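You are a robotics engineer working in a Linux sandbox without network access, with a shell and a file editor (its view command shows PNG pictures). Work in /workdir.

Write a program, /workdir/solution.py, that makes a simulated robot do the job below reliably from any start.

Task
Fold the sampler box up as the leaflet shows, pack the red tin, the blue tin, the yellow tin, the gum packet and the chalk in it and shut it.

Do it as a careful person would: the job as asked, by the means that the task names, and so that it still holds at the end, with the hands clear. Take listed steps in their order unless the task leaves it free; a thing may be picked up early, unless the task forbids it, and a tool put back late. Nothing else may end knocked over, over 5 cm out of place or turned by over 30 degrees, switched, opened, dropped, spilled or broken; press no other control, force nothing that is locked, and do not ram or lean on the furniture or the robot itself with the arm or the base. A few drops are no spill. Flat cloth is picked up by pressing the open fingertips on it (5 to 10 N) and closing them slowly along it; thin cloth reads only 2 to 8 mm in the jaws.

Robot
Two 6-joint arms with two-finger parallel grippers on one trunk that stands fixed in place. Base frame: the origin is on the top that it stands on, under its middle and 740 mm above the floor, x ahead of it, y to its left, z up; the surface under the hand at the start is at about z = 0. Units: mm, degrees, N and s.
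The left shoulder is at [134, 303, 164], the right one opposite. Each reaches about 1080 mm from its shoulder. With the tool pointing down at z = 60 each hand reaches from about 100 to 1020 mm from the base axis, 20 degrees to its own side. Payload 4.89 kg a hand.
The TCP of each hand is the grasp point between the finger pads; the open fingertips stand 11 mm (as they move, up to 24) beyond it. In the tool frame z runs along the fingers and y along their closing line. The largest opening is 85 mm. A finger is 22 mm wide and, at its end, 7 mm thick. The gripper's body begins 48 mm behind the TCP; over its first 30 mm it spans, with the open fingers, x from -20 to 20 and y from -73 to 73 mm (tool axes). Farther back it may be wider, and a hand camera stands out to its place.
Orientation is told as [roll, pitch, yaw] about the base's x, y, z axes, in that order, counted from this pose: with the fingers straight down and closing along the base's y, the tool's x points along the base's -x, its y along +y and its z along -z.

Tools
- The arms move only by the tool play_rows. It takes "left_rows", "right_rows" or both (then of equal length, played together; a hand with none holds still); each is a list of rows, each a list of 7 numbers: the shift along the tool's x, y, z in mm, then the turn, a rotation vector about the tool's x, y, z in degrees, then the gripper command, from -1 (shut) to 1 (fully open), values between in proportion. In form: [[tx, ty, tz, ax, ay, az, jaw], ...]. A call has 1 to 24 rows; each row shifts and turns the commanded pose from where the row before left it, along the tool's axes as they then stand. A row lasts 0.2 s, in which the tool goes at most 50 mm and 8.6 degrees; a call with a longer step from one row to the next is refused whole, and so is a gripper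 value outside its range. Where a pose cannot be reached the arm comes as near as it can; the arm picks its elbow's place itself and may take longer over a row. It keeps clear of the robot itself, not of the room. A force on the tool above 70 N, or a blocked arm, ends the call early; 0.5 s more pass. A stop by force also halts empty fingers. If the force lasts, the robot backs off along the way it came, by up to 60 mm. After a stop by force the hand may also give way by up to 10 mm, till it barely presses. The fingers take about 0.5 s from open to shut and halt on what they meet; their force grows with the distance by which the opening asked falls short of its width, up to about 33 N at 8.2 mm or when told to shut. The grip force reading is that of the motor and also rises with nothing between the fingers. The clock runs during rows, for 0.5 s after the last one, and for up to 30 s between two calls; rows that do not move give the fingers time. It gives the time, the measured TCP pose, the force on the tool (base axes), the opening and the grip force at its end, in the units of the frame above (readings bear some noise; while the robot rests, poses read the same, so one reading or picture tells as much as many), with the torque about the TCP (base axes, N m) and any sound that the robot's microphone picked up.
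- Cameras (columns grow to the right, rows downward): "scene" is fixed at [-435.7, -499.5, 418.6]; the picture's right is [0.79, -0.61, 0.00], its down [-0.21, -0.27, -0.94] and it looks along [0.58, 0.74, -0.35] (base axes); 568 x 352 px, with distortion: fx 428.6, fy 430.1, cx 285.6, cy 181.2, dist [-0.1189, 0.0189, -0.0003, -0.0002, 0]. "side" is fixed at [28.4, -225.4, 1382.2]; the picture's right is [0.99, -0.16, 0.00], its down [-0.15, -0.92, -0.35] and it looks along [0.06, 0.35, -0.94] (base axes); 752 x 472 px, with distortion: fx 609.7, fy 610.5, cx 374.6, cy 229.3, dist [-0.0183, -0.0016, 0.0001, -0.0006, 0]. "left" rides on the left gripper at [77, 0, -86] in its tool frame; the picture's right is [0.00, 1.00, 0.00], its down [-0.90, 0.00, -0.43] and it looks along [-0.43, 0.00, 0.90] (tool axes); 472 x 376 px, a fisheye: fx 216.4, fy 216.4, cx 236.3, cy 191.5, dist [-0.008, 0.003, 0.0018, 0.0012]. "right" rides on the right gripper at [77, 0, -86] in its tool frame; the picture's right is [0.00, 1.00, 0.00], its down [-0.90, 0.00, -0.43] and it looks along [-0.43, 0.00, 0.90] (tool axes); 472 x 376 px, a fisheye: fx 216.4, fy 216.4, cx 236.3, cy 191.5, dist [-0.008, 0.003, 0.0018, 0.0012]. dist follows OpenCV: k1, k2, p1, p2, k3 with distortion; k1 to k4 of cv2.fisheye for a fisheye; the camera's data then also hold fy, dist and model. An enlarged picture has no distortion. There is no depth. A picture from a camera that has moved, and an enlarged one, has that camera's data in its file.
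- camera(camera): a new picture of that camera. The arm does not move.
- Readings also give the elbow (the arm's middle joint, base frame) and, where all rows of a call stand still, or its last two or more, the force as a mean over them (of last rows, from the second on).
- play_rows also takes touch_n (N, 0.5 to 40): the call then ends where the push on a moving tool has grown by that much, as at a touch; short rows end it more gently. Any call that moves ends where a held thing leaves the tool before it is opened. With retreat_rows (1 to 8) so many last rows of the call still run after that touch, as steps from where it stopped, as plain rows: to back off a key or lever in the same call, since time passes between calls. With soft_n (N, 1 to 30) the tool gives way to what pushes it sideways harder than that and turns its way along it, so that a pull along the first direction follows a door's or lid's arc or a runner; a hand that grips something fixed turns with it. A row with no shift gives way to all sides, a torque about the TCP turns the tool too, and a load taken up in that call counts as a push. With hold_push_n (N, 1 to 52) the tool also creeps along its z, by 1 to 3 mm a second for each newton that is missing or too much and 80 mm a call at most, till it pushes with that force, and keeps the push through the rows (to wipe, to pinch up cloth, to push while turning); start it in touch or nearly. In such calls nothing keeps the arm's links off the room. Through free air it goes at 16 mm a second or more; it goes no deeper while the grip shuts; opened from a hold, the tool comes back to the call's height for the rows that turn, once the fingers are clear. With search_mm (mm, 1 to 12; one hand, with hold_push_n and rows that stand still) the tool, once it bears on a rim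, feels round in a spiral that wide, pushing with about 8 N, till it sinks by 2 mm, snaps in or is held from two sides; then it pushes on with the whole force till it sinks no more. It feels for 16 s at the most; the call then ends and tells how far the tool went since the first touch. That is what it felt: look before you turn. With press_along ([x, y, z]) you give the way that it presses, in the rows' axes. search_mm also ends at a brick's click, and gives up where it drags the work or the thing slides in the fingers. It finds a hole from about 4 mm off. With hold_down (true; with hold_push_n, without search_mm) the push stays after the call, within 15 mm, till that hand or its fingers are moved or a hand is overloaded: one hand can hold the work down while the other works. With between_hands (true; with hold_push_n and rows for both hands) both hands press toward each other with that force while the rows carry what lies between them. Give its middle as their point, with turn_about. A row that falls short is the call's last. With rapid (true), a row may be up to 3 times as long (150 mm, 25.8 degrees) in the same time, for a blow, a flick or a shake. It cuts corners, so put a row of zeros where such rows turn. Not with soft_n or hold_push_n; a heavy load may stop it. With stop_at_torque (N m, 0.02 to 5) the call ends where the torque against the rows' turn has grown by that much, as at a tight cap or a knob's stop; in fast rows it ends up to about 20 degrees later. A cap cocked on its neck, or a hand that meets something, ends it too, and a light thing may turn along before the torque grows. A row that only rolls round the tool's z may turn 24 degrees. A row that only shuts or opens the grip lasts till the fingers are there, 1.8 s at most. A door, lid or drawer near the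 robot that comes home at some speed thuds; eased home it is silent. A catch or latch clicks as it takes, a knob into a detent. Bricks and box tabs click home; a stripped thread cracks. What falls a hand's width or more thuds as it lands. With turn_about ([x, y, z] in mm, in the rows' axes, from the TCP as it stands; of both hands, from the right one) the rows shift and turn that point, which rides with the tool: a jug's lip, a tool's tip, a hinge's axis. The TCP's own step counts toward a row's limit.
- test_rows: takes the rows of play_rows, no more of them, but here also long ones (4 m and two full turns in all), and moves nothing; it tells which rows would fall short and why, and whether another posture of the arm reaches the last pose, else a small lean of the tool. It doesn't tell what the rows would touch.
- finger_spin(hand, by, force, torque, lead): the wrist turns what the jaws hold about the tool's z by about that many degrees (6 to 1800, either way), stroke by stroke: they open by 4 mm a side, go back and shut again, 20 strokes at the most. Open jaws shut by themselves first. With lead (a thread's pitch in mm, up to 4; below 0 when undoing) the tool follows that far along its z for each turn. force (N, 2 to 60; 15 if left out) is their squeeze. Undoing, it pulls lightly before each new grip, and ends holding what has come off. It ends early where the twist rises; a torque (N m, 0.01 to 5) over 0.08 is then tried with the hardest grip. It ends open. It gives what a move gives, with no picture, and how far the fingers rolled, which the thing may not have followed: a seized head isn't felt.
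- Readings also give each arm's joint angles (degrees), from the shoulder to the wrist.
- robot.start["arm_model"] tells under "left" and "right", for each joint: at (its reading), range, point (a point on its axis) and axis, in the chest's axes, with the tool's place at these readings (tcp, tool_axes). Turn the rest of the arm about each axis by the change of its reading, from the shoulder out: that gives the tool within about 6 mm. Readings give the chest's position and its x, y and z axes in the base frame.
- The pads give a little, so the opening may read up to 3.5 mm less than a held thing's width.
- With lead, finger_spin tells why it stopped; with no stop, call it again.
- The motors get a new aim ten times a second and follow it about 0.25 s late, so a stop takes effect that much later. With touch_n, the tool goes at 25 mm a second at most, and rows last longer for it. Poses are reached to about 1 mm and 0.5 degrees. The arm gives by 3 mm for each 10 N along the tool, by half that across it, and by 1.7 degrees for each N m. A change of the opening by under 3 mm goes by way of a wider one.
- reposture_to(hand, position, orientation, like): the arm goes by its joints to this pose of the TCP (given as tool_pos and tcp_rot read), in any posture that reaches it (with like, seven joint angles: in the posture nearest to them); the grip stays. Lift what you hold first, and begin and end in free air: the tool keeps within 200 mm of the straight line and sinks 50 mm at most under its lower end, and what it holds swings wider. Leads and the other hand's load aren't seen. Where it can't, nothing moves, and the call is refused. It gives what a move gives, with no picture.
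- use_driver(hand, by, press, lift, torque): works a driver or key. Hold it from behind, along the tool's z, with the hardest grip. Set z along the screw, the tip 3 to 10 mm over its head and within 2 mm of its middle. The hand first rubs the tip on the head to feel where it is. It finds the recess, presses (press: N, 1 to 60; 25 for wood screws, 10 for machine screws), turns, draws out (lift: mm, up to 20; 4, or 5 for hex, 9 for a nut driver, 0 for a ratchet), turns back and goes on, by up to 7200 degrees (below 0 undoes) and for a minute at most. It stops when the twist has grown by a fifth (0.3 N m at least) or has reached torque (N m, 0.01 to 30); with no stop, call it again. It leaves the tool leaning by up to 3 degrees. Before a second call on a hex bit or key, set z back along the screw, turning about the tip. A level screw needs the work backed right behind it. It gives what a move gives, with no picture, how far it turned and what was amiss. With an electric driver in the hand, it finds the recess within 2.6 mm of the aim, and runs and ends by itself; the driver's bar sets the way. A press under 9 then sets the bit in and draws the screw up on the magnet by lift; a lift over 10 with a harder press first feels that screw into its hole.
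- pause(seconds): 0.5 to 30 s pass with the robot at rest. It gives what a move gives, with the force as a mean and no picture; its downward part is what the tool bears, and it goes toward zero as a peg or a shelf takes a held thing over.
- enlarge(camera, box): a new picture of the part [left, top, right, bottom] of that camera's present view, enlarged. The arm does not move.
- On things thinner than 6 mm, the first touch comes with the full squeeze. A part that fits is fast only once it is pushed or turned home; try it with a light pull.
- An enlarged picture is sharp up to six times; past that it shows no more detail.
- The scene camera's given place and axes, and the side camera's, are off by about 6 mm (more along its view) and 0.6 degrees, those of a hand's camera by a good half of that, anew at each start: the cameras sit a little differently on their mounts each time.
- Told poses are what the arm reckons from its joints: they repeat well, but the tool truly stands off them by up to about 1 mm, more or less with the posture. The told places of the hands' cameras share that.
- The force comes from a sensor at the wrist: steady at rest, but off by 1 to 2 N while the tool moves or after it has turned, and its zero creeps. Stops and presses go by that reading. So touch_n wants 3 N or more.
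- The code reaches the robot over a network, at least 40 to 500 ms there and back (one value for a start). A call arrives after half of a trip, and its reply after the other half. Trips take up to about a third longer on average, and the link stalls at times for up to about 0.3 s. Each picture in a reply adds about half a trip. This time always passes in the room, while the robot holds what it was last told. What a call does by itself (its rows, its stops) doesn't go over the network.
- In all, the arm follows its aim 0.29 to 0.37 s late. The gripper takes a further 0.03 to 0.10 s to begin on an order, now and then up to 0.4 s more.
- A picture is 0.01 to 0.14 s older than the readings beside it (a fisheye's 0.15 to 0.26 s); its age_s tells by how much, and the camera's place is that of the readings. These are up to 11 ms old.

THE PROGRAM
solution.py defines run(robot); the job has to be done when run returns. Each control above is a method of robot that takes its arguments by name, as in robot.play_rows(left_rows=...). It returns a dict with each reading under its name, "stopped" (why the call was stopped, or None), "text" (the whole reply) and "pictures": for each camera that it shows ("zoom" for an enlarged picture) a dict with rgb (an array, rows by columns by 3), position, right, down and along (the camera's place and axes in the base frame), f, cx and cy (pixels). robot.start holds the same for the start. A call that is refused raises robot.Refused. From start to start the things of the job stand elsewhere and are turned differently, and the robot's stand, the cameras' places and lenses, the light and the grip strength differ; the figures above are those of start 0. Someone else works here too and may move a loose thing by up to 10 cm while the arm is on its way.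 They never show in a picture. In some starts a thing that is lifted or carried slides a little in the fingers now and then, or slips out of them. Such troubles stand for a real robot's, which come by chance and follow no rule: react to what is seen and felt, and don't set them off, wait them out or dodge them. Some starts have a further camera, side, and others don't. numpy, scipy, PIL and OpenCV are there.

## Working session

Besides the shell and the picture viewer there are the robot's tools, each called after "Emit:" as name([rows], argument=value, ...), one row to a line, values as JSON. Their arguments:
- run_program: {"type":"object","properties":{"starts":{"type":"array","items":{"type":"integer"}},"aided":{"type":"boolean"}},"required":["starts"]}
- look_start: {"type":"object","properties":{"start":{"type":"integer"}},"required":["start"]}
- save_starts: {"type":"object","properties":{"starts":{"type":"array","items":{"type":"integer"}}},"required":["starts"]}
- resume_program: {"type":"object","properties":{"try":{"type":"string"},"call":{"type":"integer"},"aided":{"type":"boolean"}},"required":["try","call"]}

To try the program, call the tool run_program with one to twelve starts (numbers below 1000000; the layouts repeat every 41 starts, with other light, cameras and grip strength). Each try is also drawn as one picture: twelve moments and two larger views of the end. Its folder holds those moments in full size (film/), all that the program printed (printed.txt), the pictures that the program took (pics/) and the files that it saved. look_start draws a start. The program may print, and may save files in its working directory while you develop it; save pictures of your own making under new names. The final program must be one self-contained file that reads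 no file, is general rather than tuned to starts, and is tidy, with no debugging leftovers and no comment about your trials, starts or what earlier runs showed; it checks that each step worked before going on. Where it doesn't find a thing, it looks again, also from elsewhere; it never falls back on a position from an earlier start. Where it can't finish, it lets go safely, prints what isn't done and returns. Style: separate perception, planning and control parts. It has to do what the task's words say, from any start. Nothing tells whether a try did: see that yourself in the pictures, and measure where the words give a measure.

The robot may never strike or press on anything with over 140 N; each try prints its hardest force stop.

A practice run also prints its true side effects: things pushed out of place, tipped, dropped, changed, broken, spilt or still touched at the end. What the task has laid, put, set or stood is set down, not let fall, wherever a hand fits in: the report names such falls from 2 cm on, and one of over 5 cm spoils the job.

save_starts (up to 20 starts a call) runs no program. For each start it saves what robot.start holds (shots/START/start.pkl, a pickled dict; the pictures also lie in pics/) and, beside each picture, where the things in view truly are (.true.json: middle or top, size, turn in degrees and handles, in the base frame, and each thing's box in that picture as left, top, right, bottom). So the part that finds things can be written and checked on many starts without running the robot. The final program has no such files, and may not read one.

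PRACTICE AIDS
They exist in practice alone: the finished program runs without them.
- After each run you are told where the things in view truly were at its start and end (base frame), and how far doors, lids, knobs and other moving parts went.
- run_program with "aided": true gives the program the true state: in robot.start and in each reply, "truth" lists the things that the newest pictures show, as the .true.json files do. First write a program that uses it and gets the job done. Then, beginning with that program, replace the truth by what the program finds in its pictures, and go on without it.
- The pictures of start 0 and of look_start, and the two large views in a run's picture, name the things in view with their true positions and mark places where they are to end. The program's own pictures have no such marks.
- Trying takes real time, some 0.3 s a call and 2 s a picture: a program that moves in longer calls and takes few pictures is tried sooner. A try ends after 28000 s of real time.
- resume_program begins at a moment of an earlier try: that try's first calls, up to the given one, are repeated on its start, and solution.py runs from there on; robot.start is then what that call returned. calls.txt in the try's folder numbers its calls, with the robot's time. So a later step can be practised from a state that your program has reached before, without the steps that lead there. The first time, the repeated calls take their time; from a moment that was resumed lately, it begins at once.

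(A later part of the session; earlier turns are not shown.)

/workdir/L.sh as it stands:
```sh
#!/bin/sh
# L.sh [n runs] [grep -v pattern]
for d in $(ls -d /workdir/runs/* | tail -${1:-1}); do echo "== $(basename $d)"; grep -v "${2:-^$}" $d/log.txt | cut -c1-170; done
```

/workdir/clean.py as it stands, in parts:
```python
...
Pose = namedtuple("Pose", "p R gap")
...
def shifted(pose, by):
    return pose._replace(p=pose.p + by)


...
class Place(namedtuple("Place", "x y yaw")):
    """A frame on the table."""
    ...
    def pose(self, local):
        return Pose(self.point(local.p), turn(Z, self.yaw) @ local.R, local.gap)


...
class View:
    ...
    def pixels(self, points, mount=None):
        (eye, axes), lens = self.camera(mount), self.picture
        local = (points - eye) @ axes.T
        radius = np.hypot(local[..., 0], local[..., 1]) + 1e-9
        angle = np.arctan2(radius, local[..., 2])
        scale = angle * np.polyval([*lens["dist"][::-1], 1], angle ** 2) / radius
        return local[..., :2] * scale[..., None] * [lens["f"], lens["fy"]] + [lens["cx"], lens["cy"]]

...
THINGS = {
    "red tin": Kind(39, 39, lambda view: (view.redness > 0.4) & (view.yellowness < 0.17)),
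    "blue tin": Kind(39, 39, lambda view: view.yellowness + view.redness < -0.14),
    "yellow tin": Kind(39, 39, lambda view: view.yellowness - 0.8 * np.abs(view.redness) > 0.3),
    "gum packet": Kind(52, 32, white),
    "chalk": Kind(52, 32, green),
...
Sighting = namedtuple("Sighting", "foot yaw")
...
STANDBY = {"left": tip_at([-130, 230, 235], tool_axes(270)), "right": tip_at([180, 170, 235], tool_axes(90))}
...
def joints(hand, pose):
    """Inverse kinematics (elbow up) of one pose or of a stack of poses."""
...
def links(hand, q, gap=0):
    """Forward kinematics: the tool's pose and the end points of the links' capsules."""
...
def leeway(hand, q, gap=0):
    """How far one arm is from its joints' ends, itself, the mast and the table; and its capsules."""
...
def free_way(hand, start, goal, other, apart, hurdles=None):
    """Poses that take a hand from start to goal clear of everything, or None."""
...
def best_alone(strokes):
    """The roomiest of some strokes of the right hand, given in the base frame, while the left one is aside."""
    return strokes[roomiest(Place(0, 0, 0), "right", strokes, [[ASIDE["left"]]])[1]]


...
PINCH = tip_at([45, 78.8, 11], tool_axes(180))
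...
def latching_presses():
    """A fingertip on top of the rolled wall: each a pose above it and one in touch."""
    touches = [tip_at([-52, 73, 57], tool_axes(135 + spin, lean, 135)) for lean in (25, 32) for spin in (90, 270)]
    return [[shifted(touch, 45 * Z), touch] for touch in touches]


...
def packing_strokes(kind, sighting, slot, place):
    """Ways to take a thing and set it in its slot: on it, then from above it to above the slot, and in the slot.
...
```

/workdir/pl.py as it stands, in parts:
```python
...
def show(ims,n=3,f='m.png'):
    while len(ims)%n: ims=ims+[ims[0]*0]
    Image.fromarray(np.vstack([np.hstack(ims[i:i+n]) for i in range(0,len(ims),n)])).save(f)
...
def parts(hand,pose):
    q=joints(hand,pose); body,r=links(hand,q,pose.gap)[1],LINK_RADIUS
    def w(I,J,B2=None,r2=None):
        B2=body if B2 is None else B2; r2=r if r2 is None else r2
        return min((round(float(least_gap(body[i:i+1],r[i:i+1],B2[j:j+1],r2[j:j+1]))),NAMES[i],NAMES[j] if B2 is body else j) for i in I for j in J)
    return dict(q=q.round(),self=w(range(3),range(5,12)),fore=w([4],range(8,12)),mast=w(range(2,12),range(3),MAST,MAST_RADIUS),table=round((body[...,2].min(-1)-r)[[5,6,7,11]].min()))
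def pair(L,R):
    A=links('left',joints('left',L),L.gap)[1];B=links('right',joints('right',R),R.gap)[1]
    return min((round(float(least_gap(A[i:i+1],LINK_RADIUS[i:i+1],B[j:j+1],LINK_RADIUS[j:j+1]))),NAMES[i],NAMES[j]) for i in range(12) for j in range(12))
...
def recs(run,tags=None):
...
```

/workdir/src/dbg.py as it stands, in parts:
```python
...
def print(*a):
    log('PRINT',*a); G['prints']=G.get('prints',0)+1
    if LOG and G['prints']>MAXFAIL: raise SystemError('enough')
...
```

Emit:
run_program(starts=[7,8,20,26,37,11], aided=true)

```text
start 7: the program ran to its end; ended at 831 s after 420 calls; force stops 0; side effects: none; picture: runs/050_start7/film.png
truly, at the start (base frame, mm): sampler box middle [146.0, 199.0, 2.0], turned 174.0 degrees; tin middle [359.0, 404.0, 18.0], turned -110.0 degrees; sampler box inside top [146.0, 197.0, 3.0], turned 174.0 degrees; tin middle [354.0, 334.0, 18.0], turned -95.0 degrees; tin middle [348.0, 264.0, 18.0], turned -80.0 degrees; gum packet middle [342.0, 187.0, 18.0], turned -95.0 degrees; chalk middle [335.0, 105.0, 18.0], turned -95.0 degrees; leaflet middle [601.0, 241.0, 133.0], turned -97.0 degrees; tube socket middle [409.0, -230.0, 21.0], turned -90.0 degrees; yoke middle [334.0, -222.0, 16.0], turned -90.0 degrees; sampler box left back ear middle [240.0, 83.0, 2.0], turned to 0.0 degrees (shut 90.0, open 0.0); sampler box left lid wing middle [219.0, -19.0, 2.0], turned to 0.0 degrees (shut 90.0, open 0.0); empty paint tube middle [239.0, -198.0, 45.0], turned -90.0 degrees; order board middle [347.0, 254.0, 7.0], turned -95.0 degrees; sampler box left side middle [251.0, 188.0, 2.0], turned to 0.0 degrees (shut 90.0, open 0.0); painting t-shirt middle [138.0, 674.0, 38.0],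 its own corners (two of the hem, then the upper outer ends) [[130.0, 754.0, 6.0], [141.0, 682.0, 5.0], [40.0, 625.0, 5.0], [214.0, 729.0, 5.0]], the middle of its top edge [114.0, 586.0, 12.0], 20% lying open
truly, at the end (base frame, mm): sampler box middle [94.0, 162.0, 2.0], turned 72.0 degrees; tin middle [359.0, 404.0, 18.0], turned -110.0 degrees; sampler box inside top [92.0, 162.0, 3.0], turned 72.0 degrees; tin middle [354.0, 334.0, 18.0], turned -95.0 degrees; tin middle [348.0, 264.0, 18.0], turned -80.0 degrees; gum packet middle [342.0, 187.0, 18.0], turned -95.0 degrees; chalk middle [335.0, 105.0, 18.0], turned -95.0 degrees; sampler box wall top middle [169.0, 137.0, 49.0], turned to 94.8 degrees (shut 90.0, open 0.0); sampler box right front ear middle [185.0, 187.0, 26.0], turned to 89.6 degrees (shut 90.0, open 0.0); sampler box front wall middle [172.0, 136.0, 26.0], turned to 89.4 degrees (shut 90.0, open 0.0); sampler box inner wall middle [165.0, 138.0, 25.0], turned to 84.3 degrees (shut 90.0, open 0.0); sampler box left front ear middle [152.0, 87.0, 26.0], turned to 89.6 degrees (shut 90.0, open 0.0); sampler box right side middle [120.0, 239.0, 26.0], turned to 89.8 degrees (shut 90.0, open 0.0); sampler box lid middle [-102.0, 226.0, 1.0], turned to -0.7 degrees (shut 90.0, open 0.0); sampler box lid flap middle [-193.0, 257.0, 1.0], turned to -0.0 degrees (shut 90.0, open 0.0); sampler box left side middle [68.0, 84.0, 26.0], turned to 89.8 degrees (shut 90.0, open 0.0)
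truly, parts that move: sampler box left back ear turns from 90 (shut) to 0 (open) degrees: 0 at the start, -13.1 to 146.1 on the way, 85.3 at the end; sampler box left lid wing turns from 90 (shut) to 0 (open) degrees: 0 at the start, 0 to 0.1 on the way, 0.1 at the end; sampler box left side turns from 90 (shut) to 0 (open) degrees: 0 at the start, 0 to 140.8 on the way, 89.8 at the end; sampler box right back ear turns from 90 (shut) to 0 (open) degrees: 0 at the start, -17 to 144.1 on the way, 83.9 at the end; sampler box right side turns from 90 (shut) to 0 (open) degrees: 0 at the start, 0 to 142.3 on the way, 89.8 at the end; sampler box right lid wing turns from 90 (shut) to 0 (open) degrees: 0 at the start, 0 to 0 on the way, -0 at the end; sampler box back wall turns from 90 (shut) to 0 (open) degrees: -0 at the start, -0.5 to 0.8 on the way, -0.5 at the end; sampler box lid turns from 90 (shut) to 0 (open) degrees: 0 at the start, -1.4 to 0 on the way, -0.7 at the end

start 8: the program ran to its end; ended at 1067 s after 580 calls; force stops 0; side effects: none; picture: runs/050_start8/film.png
truly, at the start (base frame, mm): sampler box middle [66.0, 191.0, 2.0], turned 169.0 degrees; tin middle [324.0, 572.0, 18.0], turned -112.0 degrees; sampler box inside top [65.0, 189.0, 3.0], turned 169.0 degrees; tin middle [315.0, 503.0, 18.0], turned -97.0 degrees; tin middle [306.0, 433.0, 18.0], turned -82.0 degrees; gum packet middle [296.0, 357.0, 18.0], turned -97.0 degrees; chalk middle [285.0, 275.0, 18.0], turned -97.0 degrees; leaflet middle [547.0, 239.0, 133.0], turned -99.0 degrees; painting t-shirt middle [88.0, 674.0, 38.0], its own corners (two of the hem, then the upper outer ends) [[80.0, 754.0, 6.0], [91.0, 682.0, 5.0], [-10.0, 625.0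, 5.0], [164.0, 729.0, 5.0]], the middle of its top edge [64.0, 586.0, 12.0], 20% lying open; sampler box left back ear middle [150.0, 68.0, 2.0], turned to 0.0 degrees (shut 90.0, open 0.0); basket middle [79.0, 678.0, 35.0], turned 180.0 degrees; tube socket middle [359.0, -230.0, 21.0], turned -90.0 degrees; sampler box left side middle [169.0, 171.0, 2.0], turned to 0.0 degrees (shut 90.0, open 0.0); yoke middle [284.0, -222.0, 16.0], turned -90.0 degrees; empty paint tube middle [189.0, -198.0, 45.0], turned -90.0 degrees; sampler box left lid wing middle [121.0, -33.0, 2.0], turned to 0.0 degrees (shut 90.0, open 0.0)
truly, at the end (base frame, mm): sampler box middle [111.0, 207.0, 2.0], turned 88.0 degrees; tin middle [132.0, 257.0, 12.0], turned -115.0 degrees; sampler box inside top [110.0, 207.0, 3.0], turned 88.0 degrees; tin middle [315.0, 503.0, 18.0], turned -97.0 degrees; tin middle [306.0, 433.0, 18.0], turned -82.0 degrees; gum packet middle [296.0, 357.0, 18.0], turned -97.0 degrees; chalk middle [285.0, 275.0, 18.0], turned -97.0 degrees; order board middle [305.0, 423.0, 7.0], turned -97.0 degrees; sampler box lid flap middle [-59.0, 213.0, 177.0], turned to 97.6 degrees (shut 90.0, open 0.0); sampler box right front ear middle [192.0, 256.0, 26.0], turned to 89.6 degrees (shut 90.0, open 0.0); sampler box lid middle [-41.0, 213.0, 103.0], turned to 16.3 degrees (shut 90.0, open 0.0); sampler box right side middle [114.0, 289.0, 26.0], turned to 89.5 degrees (shut 90.0, open 0.0); sampler box right lid wing middle [-26.0, 301.0, 112.0], turned to 52.2 degrees (shut 90.0, open 0.0); sampler box wall top middle [190.0, 204.0, 49.0], turned to 92.5 degrees (shut 90.0, open 0.0); sampler box left lid wing middle [-33.0, 124.0, 112.0], turned to 52.0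 degrees (shut 90.0, open 0.0); sampler box front wall middle [193.0, 204.0, 26.0], turned to 89.4 degrees (shut 90.0, open 0.0)
truly, parts that move: sampler box left back ear turns from 90 (shut) to 0 (open) degrees: 0 at the start, -12.1 to 143.1 on the way, 86 at the end; sampler box left side turns from 90 (shut) to 0 (open) degrees: 0 at the start, 0 to 140.3 on the way, 89.5 at the end; sampler box left lid wing turns from 90 (shut) to 0 (open) degrees: 0 at the start, 0 to 91.7 on the way, 52 at the end; sampler box left front ear turns from 90 (shut) to 0 (open) degrees: -0 at the start, -12.1 to 145.2 on the way, 89.6 at the end; sampler box front wall turns from 90 (shut) to 0 (open) degrees: -0 at the start, -0 to 92.1 on the way, 89.4 at the end; sampler box right side turns from 90 (shut) to 0 (open) degrees: 0 at the start, 0 to 141.7 on the way, 89.5 at the end; sampler box right front ear turns from 90 (shut) to 0 (open) degrees: -0 at the start, -15 to 145.5 on the way, 89.6 at the end; sampler box right back ear turns from 90 (shut) to 0 (open) degrees: 0 at the start, -15 to 145.4 on the way, 86.1 at the end

start 20: the program ran to its end; ended at 1387 s after 732 calls; force stops 0; side effects: none; picture: runs/050_start20/film.png
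truly, at the start (base frame, mm): sampler box middle [70.0, 245.0, 2.0], turned 155.0 degrees; tin middle [330.0, 376.0, 18.0], turned -111.0 degrees; sampler box inside top [70.0, 243.0, 3.0], turned 155.0 degrees; tin middle [323.0, 307.0, 18.0], turned -96.0 degrees; tin middle [315.0, 237.0, 18.0], turned -81.0 degrees; gum packet middle [306.0, 161.0, 18.0], turned -96.0 degrees; chalk middle [297.0, 78.0, 18.0], turned -96.0 degrees; leaflet middle [525.0, 221.0, 133.0], turned -83.0 degrees; order board middle [314.0, 227.0, 7.0], turned -96.0 degrees; painting t-shirt middle [88.0, 674.0, 38.0], its own corners (two of the hem, then the upper outer ends) [[80.0, 754.0, 6.0], [91.0, 682.0, 5.0], [-10.0, 625.0, 5.0], [164.0, 729.0, 5.0]], the middle of its top edge [64.0, 586.0, 12.0], 20% lying open; basket middle [79.0, 678.0, 35.0], turned 180.0 degrees; tube socket middle [359.0, -230.0, 21.0], turned -90.0 degrees; sampler box left side middle [166.0, 200.0, 2.0], turned to -0.0 degrees (shut 90.0, open 0.0); sampler box left front ear middle [212.0, 297.0, 2.0], turned to -0.0 degrees (shut 90.0, open 0.0); yoke middle [284.0, -222.0, 16.0], turned -90.0 degrees; sampler box left back ear middle [121.0, 105.0, 2.0], turned to 0.0 degrees (shut 90.0, open 0.0)
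truly, at the end (base frame, mm): sampler box middle [107.0, 210.0, 2.0], turned 172.0 degrees; tin middle [61.0, 237.0, 12.0], turned -29.0 degrees; sampler box inside top [107.0, 209.0, 3.0], turned 172.0 degrees; tin middle [154.0, 225.0, 12.0], turned -14.0 degrees; tin middle [105.0, 231.0, 12.0], turned 1.0 degrees; gum packet middle [67.0, 176.0, 12.0], turned -8.0 degrees; chalk middle [136.0, 167.0, 12.0], turned -8.0 degrees; sampler box lid middle [106.0, 206.0, 46.0], turned to 92.1 degrees (shut 90.0, open 0.0); sampler box left lid wing middle [184.0, 197.0, 28.0], turned to 87.8 degrees (shut 90.0, open 0.0); sampler box left side middle [188.0, 199.0, 26.0], turned to 89.5 degrees (shut 90.0, open 0.0); sampler box wall top middle [118.0, 288.0, 50.0], turned to 90.8 degrees (shut 90.0, open 0.0); sampler box back wall middle [96.0, 130.0, 26.0], turned to 90.5 degrees (shut 90.0, open 0.0); sampler box left front ear middle [170.0, 281.0, 26.0], turned to 89.6 degrees (shut 90.0, open 0.0); sampler box lid flap middle [117.0, 278.0, 23.0], turned to 96.3 degrees (shut 90.0, open 0.0); sampler box inner wall middle [117.0, 284.0, 26.0], turned to 88.4 degrees (shut 90.0, open 0.0); sampler box front wall middle [118.0, 291.0, 26.0], turned to 89.4 degrees (shut 90.0, open 0.0)
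truly, parts that move: sampler box left side turns from 90 (shut) to 0 (open) degrees: -0 at the start, -0 to 141 on the way, 89.5 at the end; sampler box left front ear turns from 90 (shut) to 0 (open) degrees: -0 at the start, -13.5 to 145.8 on the way, 89.6 at the end; sampler box left back ear turns from 90 (shut) to 0 (open) degrees: 0 at the start, -13.5 to 143.5 on the way, 90 at the end; sampler box back wall turns from 90 (shut) to 0 (open) degrees: -0 at the start, -1 to 90.5 on the way, 90.5 at the end; sampler box left lid wing turns from 90 (shut) to 0 (open) degrees: 0 at the start, 0 to 96 on the way, 87.8 at the end; sampler box lid turns from 90 (shut) to 0 (open) degrees: -0 at the start, -1.5 to 92.1 on the way, 92.1 at the end; sampler box front wall turns from 90 (shut) to 0 (open) degrees: -0 at the start, -0 to 91.6 on the way, 89.4 at the end; sampler box right back ear turns from 90 (shut) to 0 (open) degrees: 0 at the start, -17.2 to 144.7 on the way, 90 at the end

start 26: the program ran to its end; ended at 1235 s after 699 calls; force stops 0; side effects: none; picture: runs/050_start26/film.png
truly, at the start (base frame, mm): sampler box middle [57.0, 201.0, 2.0], turned 153.0 degrees; tin middle [333.0, 570.0, 18.0], turned -107.0 degrees; sampler box inside top [56.0, 199.0, 3.0], turned 153.0 degrees; tin middle [330.0, 500.0, 18.0], turned -92.0 degrees; tin middle [327.0, 430.0, 18.0], turned -77.0 degrees; gum packet middle [324.0, 353.0, 18.0], turned -92.0 degrees; chalk middle [321.0, 270.0, 18.0], turned -92.0 degrees; leaflet middle [520.0, 229.0, 133.0], turned -98.0 degrees; painting t-shirt middle [88.0, 674.0, 38.0], its own corners (two of the hem, then the upper outer ends) [[80.0, 754.0, 6.0], [91.0, 682.0, 5.0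], [-10.0, 625.0, 5.0], [164.0, 729.0, 5.0]], the middle of its top edge [64.0, 586.0, 12.0], 20% lying open; basket middle [79.0, 678.0, 35.0], turned 180.0 degrees; tube socket middle [359.0, -230.0, 21.0], turned -90.0 degrees; sampler box left front ear middle [199.0, 249.0, 2.0], turned to -0.0 degrees (shut 90.0, open 0.0)
truly, at the end (base frame, mm): sampler box middle [108.0, 210.0, 2.0], turned 173.0 degrees; tin middle [62.0, 237.0, 12.0], turned -25.0 degrees; sampler box inside top [108.0, 208.0, 3.0], turned 173.0 degrees; tin middle [109.0, 236.0, 12.0], turned -11.0 degrees; tin middle [157.0, 230.0, 12.0], turned 5.0 degrees; gum packet middle [68.0, 180.0, 12.0], turned -6.0 degrees; chalk middle [136.0, 172.0, 12.0], turned -7.0 degrees; sampler box lid middle [107.0, 206.0, 47.0], turned to 91.6 degrees (shut 90.0, open 0.0); sampler box left lid wing middle [185.0, 198.0, 28.0], turned to 87.7 degrees (shut 90.0, open 0.0); sampler box left side middle [189.0, 200.0, 26.0], turned to 89.4 degrees (shut 90.0, open 0.0); sampler box left back ear middle [153.0, 126.0, 26.0], turned to 90.0 degrees (shut 90.0, open 0.0); sampler box wall top middle [118.0, 288.0, 49.0], turned to 91.2 degrees (shut 90.0, open 0.0); sampler box back wall middle [98.0, 129.0, 26.0], turned to 90.5 degrees (shut 90.0, open 0.0); sampler box left front ear middle [170.0, 281.0, 26.0], turned to 89.6 degrees (shut 90.0, open 0.0); sampler box lid flap middle [117.0, 278.0, 25.0], turned to 98.2 degrees (shut 90.0, open 0.0); sampler box inner wall middle [117.0, 284.0, 26.0], turned to 88.0 degrees (shut 90.0, open 0.0)
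truly, parts that move: sampler box left front ear turns from 90 (shut) to 0 (open) degrees: -0 at the start, -16.4 to 144 on the way, 89.6 at the end; sampler box left side turns from 90 (shut) to 0 (open) degrees: -0 at the start, -0 to 142 on the way, 89.4 at the end; sampler box wall top turns from 90 (shut) to 0 (open) degrees: -0 at the start, -0 to 97.6 on the way, 91.2 at the end; sampler box front wall turns from 90 (shut) to 0 (open) degrees: -0 at the start, -0 to 91.6 on the way, 89.4 at the end; sampler box inner wall turns from 90 (shut) to 0 (open) degrees: 0 at the start, 0 to 109.1 on the way, 88 at the end; sampler box left back ear turns from 90 (shut) to 0 (open) degrees: 0 at the start, -16.4 to 145.7 on the way, 90 at the end; sampler box right back ear turns from 90 (shut) to 0 (open) degrees: 0 at the start, -16.5 to 145.7 on the way, 86.8 at the end; sampler box right side turns from 90 (shut) to 0 (open) degrees: 0 at the start, 0 to 142.1 on the way, 89.5 at the end

start 37: the program ran to its end; ended at 1410 s after 735 calls; force stops 0; side effects: none; picture: runs/050_start37/film.png
truly, at the start (base frame, mm): sampler box middle [19.0, 185.0, 2.0], turned -174.0 degrees; tin middle [280.0, 235.0, 18.0], turned -115.0 degrees; sampler box inside top [19.0, 183.0, 3.0], turned -174.0 degrees; tin middle [268.0, 166.0, 18.0], turned -100.0 degrees; tin middle [256.0, 98.0, 18.0], turned -85.0 degrees; gum packet middle [243.0, 22.0, 18.0], turned -100.0 degrees; chalk middle [229.0, -60.0, 18.0], turned -100.0 degrees; leaflet middle [489.0, 269.0, 133.0], turned -101.0 degrees; order board middle [255.0, 88.0, 7.0], turned -100.0 degrees; tube socket middle [309.0, -230.0, 21.0], turned -90.0 degrees
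truly, at the end (base frame, mm): sampler box middle [105.0, 207.0, 2.0], turned 172.0 degrees; tin middle [58.0, 236.0, 12.0], turned -33.0 degrees; sampler box inside top [104.0, 206.0, 3.0], turned 172.0 degrees; tin middle [107.0, 229.0, 12.0], turned -17.0 degrees; tin middle [156.0, 223.0, 12.0], turned -2.0 degrees; gum packet middle [64.0, 173.0, 12.0], turned -8.0 degrees; chalk middle [134.0, 164.0, 12.0], turned -8.0 degrees; sampler box lid middle [104.0, 203.0, 47.0], turned to 91.5 degrees (shut 90.0, open 0.0); sampler box left lid wing middle [181.0, 195.0, 28.0], turned to 87.7 degrees (shut 90.0, open 0.0); sampler box left side middle [186.0, 196.0, 26.0], turned to 89.4 degrees (shut 90.0, open 0.0); sampler box left back ear middle [148.0, 122.0, 26.0], turned to 90.0 degrees (shut 90.0, open 0.0); sampler box wall top middle [116.0, 285.0, 50.0], turned to 88.9 degrees (shut 90.0, open 0.0); sampler box back wall middle [93.0, 127.0, 26.0], turned to 90.5 degrees (shut 90.0, open 0.0); sampler box left front ear middle [168.0, 278.0, 26.0], turned to 89.6 degrees (shut 90.0, open 0.0); sampler box lid flap middle [114.0, 275.0, 25.0], turned to 97.9 degrees (shut 90.0, open 0.0); sampler box inner wall middle [115.0, 281.0, 26.0], turned to 90.2 degrees (shut 90.0, open 0.0)
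truly, parts that move: sampler box right side turns from 90 (shut) to 0 (open) degrees: 0 at the start, 0 to 140.5 on the way, 89.5 at the end; sampler box right front ear turns from 90 (shut) to 0 (open) degrees: -0 at the start, -12.5 to 143.6 on the way, 89.6 at the end; sampler box right back ear turns from 90 (shut) to 0 (open) degrees: 0 at the start, -12.5 to 144.5 on the way, 86.9 at the end; sampler box front wall turns from 90 (shut) to 0 (open) degrees: -0 at the start, -0 to 92.9 on the way, 89.4 at the end; sampler box back wall turns from 90 (shut) to 0 (open) degrees: -0 at the start, -0.3 to 90.5 on the way, 90.5 at the end; sampler box wall top turns from 90 (shut) to 0 (open) degrees: -0 at the start, -0 to 96.7 on the way, 88.9 at the end; sampler box inner wall turns from 90 (shut) to 0 (open) degrees: 0 at the start, 0 to 109.8 on the way, 90.2 at the end; sampler box left side turns from 90 (shut) to 0 (open) degrees: 0 at the start, 0 to 140.1 on the way, 89.4 at the end

start 11: the program ran to its end; ended at 1362 s after 766 calls; force stops 0; side effects: none; picture: runs/050_start11/film.png
truly, at the start (base frame, mm): sampler box middle [130.0, 258.0, 2.0], turned -172.0 degrees; tin middle [375.0, 493.0, 18.0], turned -114.0 degrees; sampler box inside top [130.0, 256.0, 3.0], turned -172.0 degrees; tin middle [364.0, 424.0, 18.0], turned -99.0 degrees; tin middle [354.0, 355.0, 18.0], turned -84.0 degrees; gum packet middle [342.0, 279.0, 18.0], turned -99.0 degrees; chalk middle [329.0, 197.0, 18.0], turned -99.0 degrees; leaflet middle [601.0, 248.0, 133.0], turned -87.0 degrees; order board middle [352.0, 345.0, 7.0], turned -99.0 degrees; sampler box left lid wing middle [253.0, 64.0, 2.0], turned to 0.0 degrees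 (shut 90.0, open 0.0); tube socket middle [409.0, -230.0, 21.0], turned -90.0 degrees; sampler box left front ear middle [219.0, 379.0, 2.0], turned to -0.0 degrees (shut 90.0, open 0.0); yoke middle [334.0, -222.0, 16.0], turned -90.0 degrees; sampler box left back ear middle [249.0, 168.0, 2.0], turned to 0.0 degrees (shut 90.0, open 0.0); empty paint tube middle [239.0, -198.0, 45.0], turned -90.0 degrees; sampler box left side middle [234.0, 272.0, 2.0], turned to 0.0 degrees (shut 90.0, open 0.0)
truly, at the end (base frame, mm): sampler box middle [105.0, 210.0, 2.0], turned 172.0 degrees; tin middle [60.0, 238.0, 12.0], turned -32.0 degrees; sampler box inside top [105.0, 208.0, 3.0], turned 172.0 degrees; tin middle [107.0, 232.0, 12.0], turned -16.0 degrees; tin middle [154.0, 226.0, 12.0], turned -1.0 degrees; gum packet middle [65.0, 177.0, 12.0], turned -7.0 degrees; chalk middle [135.0, 169.0, 12.0], turned -7.0 degrees; sampler box lid middle [105.0, 205.0, 46.0], turned to 92.2 degrees (shut 90.0, open 0.0); sampler box left lid wing middle [182.0, 197.0, 27.0], turned to 87.8 degrees (shut 90.0, open 0.0); sampler box left side middle [186.0, 198.0, 26.0], turned to 89.5 degrees (shut 90.0, open 0.0); sampler box left back ear middle [149.0, 125.0, 26.0], turned to 90.0 degrees (shut 90.0, open 0.0); sampler box wall top middle [116.0, 288.0, 50.0], turned to 88.6 degrees (shut 90.0, open 0.0); sampler box back wall middle [94.0, 129.0, 26.0], turned to 90.5 degrees (shut 90.0, open 0.0); sampler box left front ear middle [168.0, 280.0, 26.0], turned to 89.6 degrees (shut 90.0, open 0.0); sampler box lid flap middle [115.0, 276.0, 23.0], turned to 102.2 degrees (shut 90.0, open 0.0); sampler box inner wall middle [116.0, 284.0, 26.0], turned to 90.5 degrees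 (shut 90.0, open 0.0)
truly, parts that move: sampler box left lid wing turns from 90 (shut) to 0 (open) degrees: 0 at the start, 0 to 95.7 on the way, 87.8 at the end; sampler box left front ear turns from 90 (shut) to 0 (open) degrees: -0 at the start, -11 to 146.4 on the way, 89.6 at the end; sampler box left back ear turns from 90 (shut) to 0 (open) degrees: 0 at the start, -11 to 143.1 on the way, 90 at the end; sampler box left side turns from 90 (shut) to 0 (open) degrees: 0 at the start, 0 to 139.8 on the way, 89.5 at the end; sampler box right side turns from 90 (shut) to 0 (open) degrees: 0 at the start, 0 to 141.9 on the way, 89.3 at the end; sampler box right front ear turns from 90 (shut) to 0 (open) degrees: -0 at the start, -16 to 145 on the way, 89.6 at the end; sampler box right back ear turns from 90 (shut) to 0 (open) degrees: 0 at the start, -16 to 147.5 on the way, 86.9 at the end; sampler box right lid wing turns from 90 (shut) to 0 (open) degrees: 0 at the start, 0 to 96.2 on the way, 87.2 at the end
```

```bash
cd /workdir; ./L.sh 6 ' S \[\|STEP\|room'
```

```text
== 050_start11
34 BLANK [129.7 257.5   8. ]  | err [0.7 0.1 0.1]  edge -48.0 [-5.1  4.   1.1  0.2 -0.2 -0.3] [-3.8 -0.8  0.5  0.3 -0.2 -0.1]
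162    press l 2 went 2.1 F [-0.4 -0.1  0.4] False
364   !! None click, click [array([-7.3,  1.8, 31.4])]
607   !! stopped in row 19 (right hand): the force on the tool changed by as much as was asked; the commanded pose now lies on the row's line, as far along as  None [arra
657   !! stopped in row 19 (right hand): the force on the tool changed by as much as was asked; the commanded pose now lies on the row's line, as far along as  None [arra
682   !! stopped in row 19 (right hand): the force on the tool changed by as much as was asked; the commanded pose now lies on the row's line, as far along as  None [arra
766 PRINT The box is folded, packed and shut.
766 END t=1362 real 1354
== 050_start20
39 BLANK [ 70.2 244.8 -25.4]  | err [ 0.3 -0.   0.2]  edge -98.0 [ 0.8  2.1 10.3 -0.3 -0.1 -0. ] [-0.2  1.4 -6.   0.2 -0.3 -0.1]
42   thing blue tin [315.   -9.8   0. ] err [  -8.  -316.8   -9.    -0. ]
59   !! stopped in row 3 (right hand): the held thing left the tool; the commanded pose is now the measured one None [array([-0.1,  0.2, -0.1])]
144    press l 2 went 2.1 F [-0.1  0.   0.4] False
344   !! None click, click [array([ 0.1, -1.8,  0.9])]
549 PRINT Trying again: the blue tin is no longer there
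574   !! stopped in row 19 (right hand): the force on the tool changed by as much as was asked; the commanded pose now lies on the row's line, as far along as  None [arra
621   !! stopped in row 19 (right hand): the force on the tool changed by as much as was asked; the commanded pose now lies on the row's line, as far along as  None [arra
732 PRINT The box is folded, packed and shut.
732 END t=1386 real 1430
== 050_start26
39 BLANK [ 56.8 200.8 -26.8]  | err [ 1.2 -0.8 -0.1]  edge -102.0 [ 2.9  3.4  5.4 -0.4  0.3 -0.2] [-5.1  2.4  5.2  0.1  0.1 -0.1]
124    press l 2 went 2.1 F [-0.2 -0.4  0.1] False
323   !! None click, click [array([ 0.3, -0.6,  0.9])]
511   !! stopped in row 19 (right hand): the force on the tool changed by as much as was asked; the commanded pose now lies on the row's line, as far along as  None [arra
559   !! stopped in row 19 (right hand): the force on the tool changed by as much as was asked; the commanded pose now lies on the row's line, as far along as  None [arra
610   !! stopped in row 19 (right hand): the force on the tool changed by as much as was asked; the commanded pose now lies on the row's line, as far along as  None [arra
699 PRINT The box is folded, packed and shut.
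699 END t=1235 real 1296
== 050_start37
39 BLANK [ 19.  184.9   5.6]  | err [ 0.7 -1.6  0.3]  edge -150.0 [ 1.4  1.3 -1.3 -0.1  0.  -0.1] [-3.6 -2.9  0.7  0.2 -0.  -0.1]
68   !! stopped in row 3 (right hand): the held thing left the tool; the commanded pose is now the measured one None [array([ 1.3, -0.2,  1.6])]
351   !! None click, click [array([ 0.7, -2.1,  1.6])]
620   !! stopped in row 19 (right hand): the force on the tool changed by as much as was asked; the commanded pose now lies on the row's line, as far along as  None [arra
735 PRINT The box is folded, packed and shut.
735 END t=1409 real 1331
== 050_start7
39 BLANK [145.8 198.6  -6.1]  | err [ 0.1 -0.1  0.2]  edge -50.0 [-1.4 -2.8  9.   0.  -0.3 -0.1] [0.5 1.6 9.5 0.2 0.  0.2]
42   thing chalk [335.3 104.6   9. ] err [ 0.3 -0.4  0.   5. ]
165    press l 2 went 2.1 F [ 0.7 -0.4 -0.3] False
355 PRINT Trying again: the front wall is not pinched flat
406   !! None click, click [array([-6.1,  0.6, 20.8])]
418 PRINT Gave up: a move was stopped: the aim was not reached. Not done: lock the front wall; crease the lid; pack the red tin; pack the blue tin; pack the yellow tin; p
420 END t=831 real 825
== 050_start8
39 BLANK [ 65.5 190.6 -10.4]  | err [-0.4 -0.2 -0.3]  edge -96.0 [-3.2 -0.3  2.8 -0.1 -0.3  0.2] [-0.2 -3.6  3.9  0.2 -0.4 -0.6]
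42   thing blue tin [387.  -19.2   0. ] err [  72.  -522.2   -9.     0. ]
60   !! stopped in row 4 (right hand): the held thing left the tool; the commanded pose is now the measured one None [array([-0.1, -0.4,  0.6])]
143    press l 2 went 2.1 F [-0.5  0.4 -0.3] False
342   !! None click, click [array([-5.2,  1.9, 33.9])]
544 PRINT Trying again: the blue tin is no longer there
560 PRINT Trying again: a move was stopped: the aim was not reached
570 PRINT Trying again: a move was stopped: the aim was not reached
580 PRINT Trying again: a move was stopped: the aim was not reached
580 END t=1067 real 1098
```

```bash
cd /workdir && cp clean.py v050.py; sed -n '408,421p' runs/050_start7/calls.txt | cut -c1-330; echo; sed -n '552,571p' runs/050_start8/calls.txt | cut -c1-250; grep -A12 'STEP lock' runs/050_start7/log.txt | cut -c1-150; ls runs/050_start8
```

```text
408 803.4 s play_rows
409 804.9 s play_rows
410 806.2 s play_rows
411 807.2 s play_rows
412 811.0 s pause
413 812.7 s play_rows
414 814.0 s play_rows
415 815.4 s play_rows
416 817.1 s play_rows
417 818.6 s play_rows
418 825.0 s play_rows
419 829.2 s play_rows
420 831.1 s play_rows

552 1026.8 s camera
553 1029.2 s play_rows
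554 1030.3 s pause
555 1030.4 s camera
556 1032.7 s play_rows
557 1033.8 s pause
558 1033.9 s camera
559 1035.7 s play_rows
560 1037.4 s play_rows
561 1039.1 s play_rows
562 1042.1 s play_rows
563 1043.2 s pause
564 1043.4 s camera
565 1043.5 s camera
566 1047.3 s play_rows
567 1048.4 s pause
568 1048.5 s camera
569 1050.5 s play_rows
570 1052.3 s play_rows
571 1054.0 s play_rows
325 STEP lock the front wall t=619
355 PRINT Trying again: the front wall is not pinched flat
365 S [ 45.9 186.2 -95.3] front=8 top=14 | err [ 0.5 -0.4 -0. ] front:4 top:-11 5s
406   !! None click, click [array([-6.1,  0.6, 20.8])]
418 PRINT Gave up: a move was stopped: the aim was not reached. Not done: lock the front wall; crease the lid; pack the red tin; pack the blue tin; pa
420 END t=831 real 825
calls.txt
film
film.png
log.txt
pics
printed.txt
rec.pkl
solution.py
```

```bash
cd /workdir && cat pl.py | head -40; cat th.py; export OMP_NUM_THREADS=1; python3 th.py 50/8 blue | tail -14
```

```text
import glob
src=''.join(open(f).read() for f in ['src/a_geom.py']+sorted(glob.glob('src/b_*.py'))+['src/c_plan.py','src/c_strokes.py','src/d_ctrl.py']); exec(src)
np.set_printoptions(suppress=True,precision=1,linewidth=200)
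NAMES=['base','sh','up','el','fore','w1','w2','w3','kn','f1','f2','cam']
def why(place,hand,stroke,hold):
    W=place.pose(stack(stroke));H=place.pose(hold[-1]); a,A=leeway(hand,joints(hand,W),W.gap); b,B=leeway(OTHER[hand],joints(OTHER[hand],H),H.gap)
    w=min((round(float(least_gap(A[k,i:i+1],LINK_RADIUS[i:i+1],B[j:j+1],LINK_RADIUS[j:j+1]))),k,NAMES[i],NAMES[j]) for k in range(0,len(A),3) for i in range(12) for j in range(12))
    return round(a.min()),round(b),w
import vis,time,pickle
from PIL import Image
def viewof(f,gap=0):
    c=vis.load(f); h='left' if 'left' in f else 'right'
    A=np.array([c['right'],c['down'],c['along']]); T=np.array([[0,1,0],[-.904,0,-.4276],[-.4276,0,.904]]); R=A.T@T
    p=Pose(c['position']-R@[77,0,-86],R,gap); B=links(h,joints(h,p),gap)[1]
    return View(h,c,np.zeros(6),(np.vstack([B[:11],MAST]),np.r_[LINK_RADIUS[:11],MAST_RADIUS]))
def draw(box,view,k=1.5,reach=2):
    im=cv2.resize(np.uint8(view.rgb),None,fx=k,fy=k,interpolation=cv2.INTER_CUBIC)
    p,a,s=seen_rim(box,view)
    for q in view.pixels(p[s]): cv2.circle(im,tuple(int(v) for v in np.round((q+.5)*k-.5)),0,(255,0,255),-1)
    for q in outline_marks(box,view,reach)[1]: cv2.circle(im,tuple(int(v) for v in np.round((q+.5)*k-.5)),1,(255,255,0),-1)
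    return im
def show(ims,n=3,f='m.png'):
    while len(ims)%n: ims=ims+[ims[0]*0]
    Image.fromarray(np.vstack([np.hstack(ims[i:i+n]) for i in range(0,len(ims),n)])).save(f)
def fmt(box): return str(np.array(box.place).round(1))+' '+' '.join(f"{k if isinstance(k,str) else k[0][0]+''.join('+-'[i<0] for i in k[1:])}={v:.1f}" for k,v in box.angles.items())
def parts(hand,pose):
    q=joints(hand,pose); body,r=links(hand,q,pose.gap)[1],LINK_RADIUS
    def w(I,J,B2=None,r2=None):
        B2=body if B2 is None else B2; r2=r if r2 is None else r2
        return min((round(float(least_gap(body[i:i+1],r[i:i+1],B2[j:j+1],r2[j:j+1]))),NAMES[i],NAMES[j] if B2 is body else j) for i in I for j in J)
    return dict(q=q.round(),self=w(range(3),range(5,12)),fore=w([4],range(8,12)),mast=w(range(2,12),range(3),MAST,MAST_RADIUS),table=round((body[...,2].min(-1)-r)[[5,6,7,11]].min()))
def pair(L,R):
    A=links('left',joints('left',L),L.gap)[1];B=links('right',joints('right',R),R.gap)[1]
    return min((round(float(least_gap(A[i:i+1],LINK_RADIUS[i:i+1],B[j:j+1],LINK_RADIUS[j:j+1]))),NAMES[i],NAMES[j]) for i in range(12) for j in range(12))
import os
def recs(run,tags=None):
    d=glob.glob(f'/workdir/runs/{run:03d}_*' if isinstance(run,int) else '/workdir/runs/%03d_start%d'%run)[0]
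    F=sorted(glob.glob(d+'/pics/*.png'),key=lambda f:int(os.path.basename(f).split('_')[0])); F=dict(zip([int(l.split()[0]) for l in open(d+'/calls.txt') if ' camera' in l or ' enlarge' in l][::-1],F[::-1]))
    for r in pickle.load(open(d+'/rec.pkl','rb')):
        if tags and r['tag'] not in tags: continue
exec(open('/workdir/pl.py').read())
import sys
run=tuple(map(int,sys.argv[1].split('/')))
for name in sys.argv[2:]:
    last=None
    for r in recs(run,['thing']):
        t=r['item'] or r['found']
        if r['name'].startswith(name) and t and (last is None or np.abs(t[0]-last).max()>1.5): print(r['n'],name,t[0],round(t[1]),'' if r['item'] else 'est',end='; '); last=t[0]
    print()
42 blue [315. 503.   9.] -97 ; 
```

```bash
cd /workdir && tail -8 pl.py; cat > t.py <<'E'
exec(open('/workdir/pl.py').read())
for r in recs((50,8),['thing']):
    if r['name']=='blue tin' and r['n']>540:
        print(r['n'],r['found'],r['views'][0].picture['position'])
        if r['found']:
            S=best_alone(packing_strokes(THINGS['blue tin'],Sighting(*r['found']),(48,22),Place(*r['place']))); print(S[0].p,S[0].R[:,2],parts('right',S[0]),parts('right',S[1]))
            q=joints('right',S[0]); print(links('right',q)[0].p-S[0].p)
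ims=[]
for run in ((50,8),(50,20)):
  for r in recs(run,['thing']):
    if r['name']=='blue tin' and r['n']==42:
        v=r['views'][0]; im=np.uint8(v.rgb).copy(); cv2.circle(im,tuple(int(x) for x in v.pixels(r['found'][0])),25,(255,0,255),1); m=im.copy(); m[THINGS['blue tin'].colour(v)]=(255,0,255); ims+=[im,m]
show(ims,4)
E
OMP_NUM_THREADS=1 python3 t.py 2>&1 | cut -c1-330 | head -12
```

```text
    d=glob.glob(f'/workdir/runs/{run:03d}_*' if isinstance(run,int) else '/workdir/runs/%03d_start%d'%run)[0]
    F=sorted(glob.glob(d+'/pics/*.png'),key=lambda f:int(os.path.basename(f).split('_')[0])); F=dict(zip([int(l.split()[0]) for l in open(d+'/calls.txt') if ' camera' in l or ' enlarge' in l][::-1],F[::-1]))
    for r in pickle.load(open(d+'/rec.pkl','rb')):
        if tags and r['tag'] not in tags: continue
        for k in('prior','true','est'):
            if r.get(k): r[k]=Box(Place(*r[k][0]),r[k][1])
        r['run']=run; r['V']=lambda r=r:[View(h,vis.load(F[n]),m,b) for h,n,m,b in r['views']]
        yield r
Traceback (most recent call last):
  File "/workdir/t.py", line 4, in <module>
    print(r['n'],r['found'],r['views'][0].picture['position'])
                            ^^^^^^^^^^^^^^^^^^^^^
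AttributeError: 'tuple' object has no attribute 'picture'
```

View /workdir/m.png

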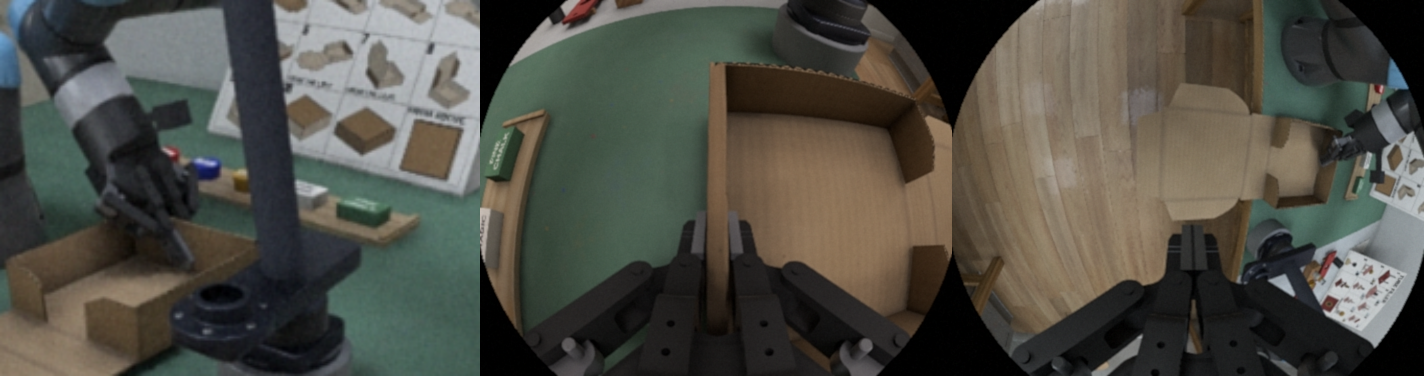

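```bash
cd /workdir && sed -i "s/r\['views'\]\[0\]/r['V']()[0]/g" t.py; OMP_NUM_THREADS=1 python3 t.py 2>&1 | cut -c1-330 | head -12
```

```text
544 None [386.  -95.  187.2]
552 None [ 298.  -125.7  267.4]
555 None [298.6  93.6 266.3]
558 (array([313. , 501.5,   9. ]), 51.34019470214844) [299.5 294.6 266.9]
[313.  501.5  34.9] [ 0.  0. -1.] {'q': array([ 67.,  82.,   0.,  82.,  90., -23.]), 'self': (277, 'up', 'w2'), 'fore': (116, 'fore', 'cam'), 'mast': (7, 'up', 2), 'table': 90} {'q': array([ 67.,  78.,   0.,  78.,  90., -23.]), 'self': (277, 'up', 'w2'), 'fore': (116, 'fore', 'cam'), 'mast': (13, 'up', 2), 'table': 151}
[-14.4 -33.4  -4.9]
568 (array([314.8, 500.4,   9. ]), 180.0) [299.3 314.5 243.6]
[314.8 500.4  34.9] [ 0.  0. -1.] {'q': array([ 66.,  82.,   0.,  82.,  90., -24.]), 'self': (277, 'up', 'w2'), 'fore': (116, 'fore', 'cam'), 'mast': (8, 'up', 2), 'table': 90} {'q': array([ 66.,  78.,   0.,  78.,  90., -24.]), 'self': (277, 'up', 'w2'), 'fore': (116, 'fore', 'cam'), 'mast': (14, 'up', 2), 'table': 151}
[-14.3 -32.7  -4.8]
578 (array([314.2, 501.2,   9. ]), 175.2363510131836) [299.9 311.4 242.5]
[314.2 501.2  34.9] [ 0.  0. -1.] {'q': array([ 67.,  82.,   0.,  82.,  90., -23.]), 'self': (277, 'up', 'w2'), 'fore': (116, 'fore', 'cam'), 'mast': (8, 'up', 2), 'table': 90} {'q': array([ 67.,  78.,   0.,  78.,  90., -23.]), 'self': (277, 'up', 'w2'), 'fore': (116, 'fore', 'cam'), 'mast': (13, 'up', 2), 'table': 151}
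[-14.5 -33.4  -4.9]
```

View /workdir/m.png

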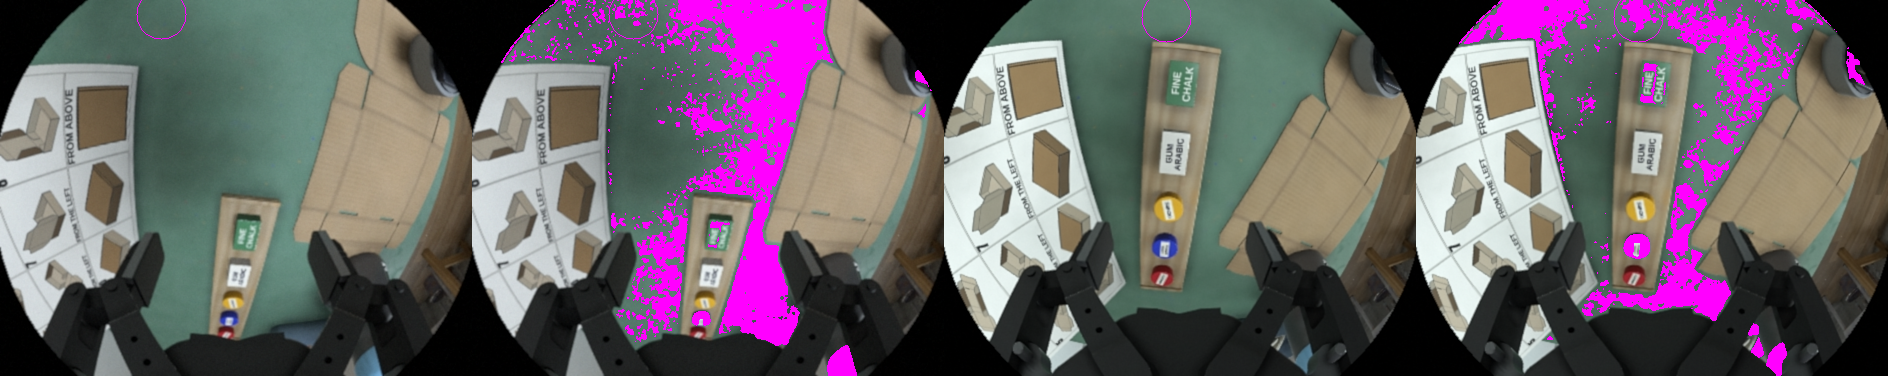

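```bash
cd /workdir && cat ev2.py; cat ev3.py; cat > t.py <<'E'
exec(open('/workdir/pl.py').read())
P=Place(95,165,-108)
L=shifted(P.pose(latching_presses()[0][1]),15*Z); R=P.pose(PINCH); R=Pose(np.r_[R.p[:2],100],R.R,40)
print(pair(L,R))
for h,a,o in(('left',L,R),('right',R,L),('right',R,STANDBY['left'])):
    w=free_way(h,a,STANDBY[h],o,28); print(h,w and len(w))
    if w:
        print([pair(*((p,o) if h=='left' else (o,p)))[0] for p in w]); print([round(leeway(h,joints(h,p))[0]) for p in w]); print(joints(h,a),joints(h,w[-1]))
E
OMP_NUM_THREADS=1 python3 t.py
```

```text
exec(open('/workdir/pl.py').read())
import json
miss=[]; N=0; E={k:[] for k in THINGS}
for n in range(40):
  T={}
  for f in glob.glob(f'shots/{n}/pics/*.true.json'):
    for t in json.load(open(f))['things']:
      if t['name'] in('tin','chalk','gum packet'): T[tuple(t['centre'])]=t
  c=[np.array(k) for k,t in T.items() if t['name']=='chalk']
  if len(T)!=5: print('skip',n); continue
  T=dict(zip(THINGS,sorted(T.values(),key=lambda t:-np.linalg.norm(t['centre']-c[0]))))
  for h in HANDS:
    v=viewof(glob.glob(f'shots/{n}/pics/*{h}.png')[0],85)
    for k,kind in THINGS.items():
        s=find_thing(v,kind,Place(0,200,0)); c=np.array(T[k]['centre']); d=c-v.camera()[0]
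        if s:
            P=s.foot+18*Z+Place(0,0,s.yaw).along(np.random.uniform(-1,1,(300,3))*[16,9,0]); hp=v.at(v.light-cv2.blur(v.light,(7,7)),P).std()
        if s and np.hypot(*(s.foot-c)[:2])>15: miss.append((n,h[0],k[:3],'WRONG',(s.foot-c).round().tolist(),round(float(hp),3)))
        elif s: E[k].append([*(s.foot-c)[:2],hp*100])
        if np.hypot(*d[:2])>.8*-d[2] or not v.shows(c+np.array([35*bearing(a) for a in range(0,360,20)])).all(): continue
        N+=1
        if not s: miss.append((n,h[0],k[:3]))
print(N,*miss,sep='\n')
for k,e in E.items(): e=np.array(e); print(k,len(e),e.mean(0),e.std(0),e.min(0))
exec(open('/workdir/pl.py').read())
import sys
E=[]
for a in sys.argv[1:]:
  run=tuple(map(int,a.split('/')))
  for r in recs(run,['thing']):
    v,=r['V'](); s=find_thing(v,THINGS[r['name']],Place(*r['place'])); t=r['item']
    if s and t:
        e=np.r_[s.foot-t[0],wrap(s.yaw-t[1],180)*('tin' not in r['name'])]; E.append(e)
        if np.abs(e).max()>2.5: print(run,r['n'],r['name'],e)
    elif s or t: print(run,r['n'],r['name'],'found' if s else 'MISSED',(s or t)[0],v.shows((s or t)[0]))
print(len(E),np.std(E,0))
(39, 'kn', 'w3')
left 39
[49, 64, 63, 62, 61, 64, 70, 76, 77, 55, 39, 31, 36, 51, 73, 99, 127, 151, 180, 193, 198, 203, 206, 207, 201, 174, 149, 129, 115, 109, 111, 121, 136, 154, 161, 174, 190, 186, 183]
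[79, 99, 109, 117, 125, 133, 140, 146, 152, 158, 151, 144, 137, 130, 123, 116, 109, 102, 95, 88, 81, 75, 76, 81, 86, 90, 95, 100, 105, 110, 115, 118, 120, 123, 130, 133, 135, 138, 139]
[ 10.5 -25.2 146.1 100.6  75.1 124.8] [105.1 -37.6 127.6  90.1  90.   15.1]
right None
right 5
[158, 137, 120, 109, 105]
[115, 122, 120, 117, 115]
[ 64.8  13.1 113.9 127.   90.   -7.2] [ 65.6  13.9  87.3 101.2  90.  -24.4]
```

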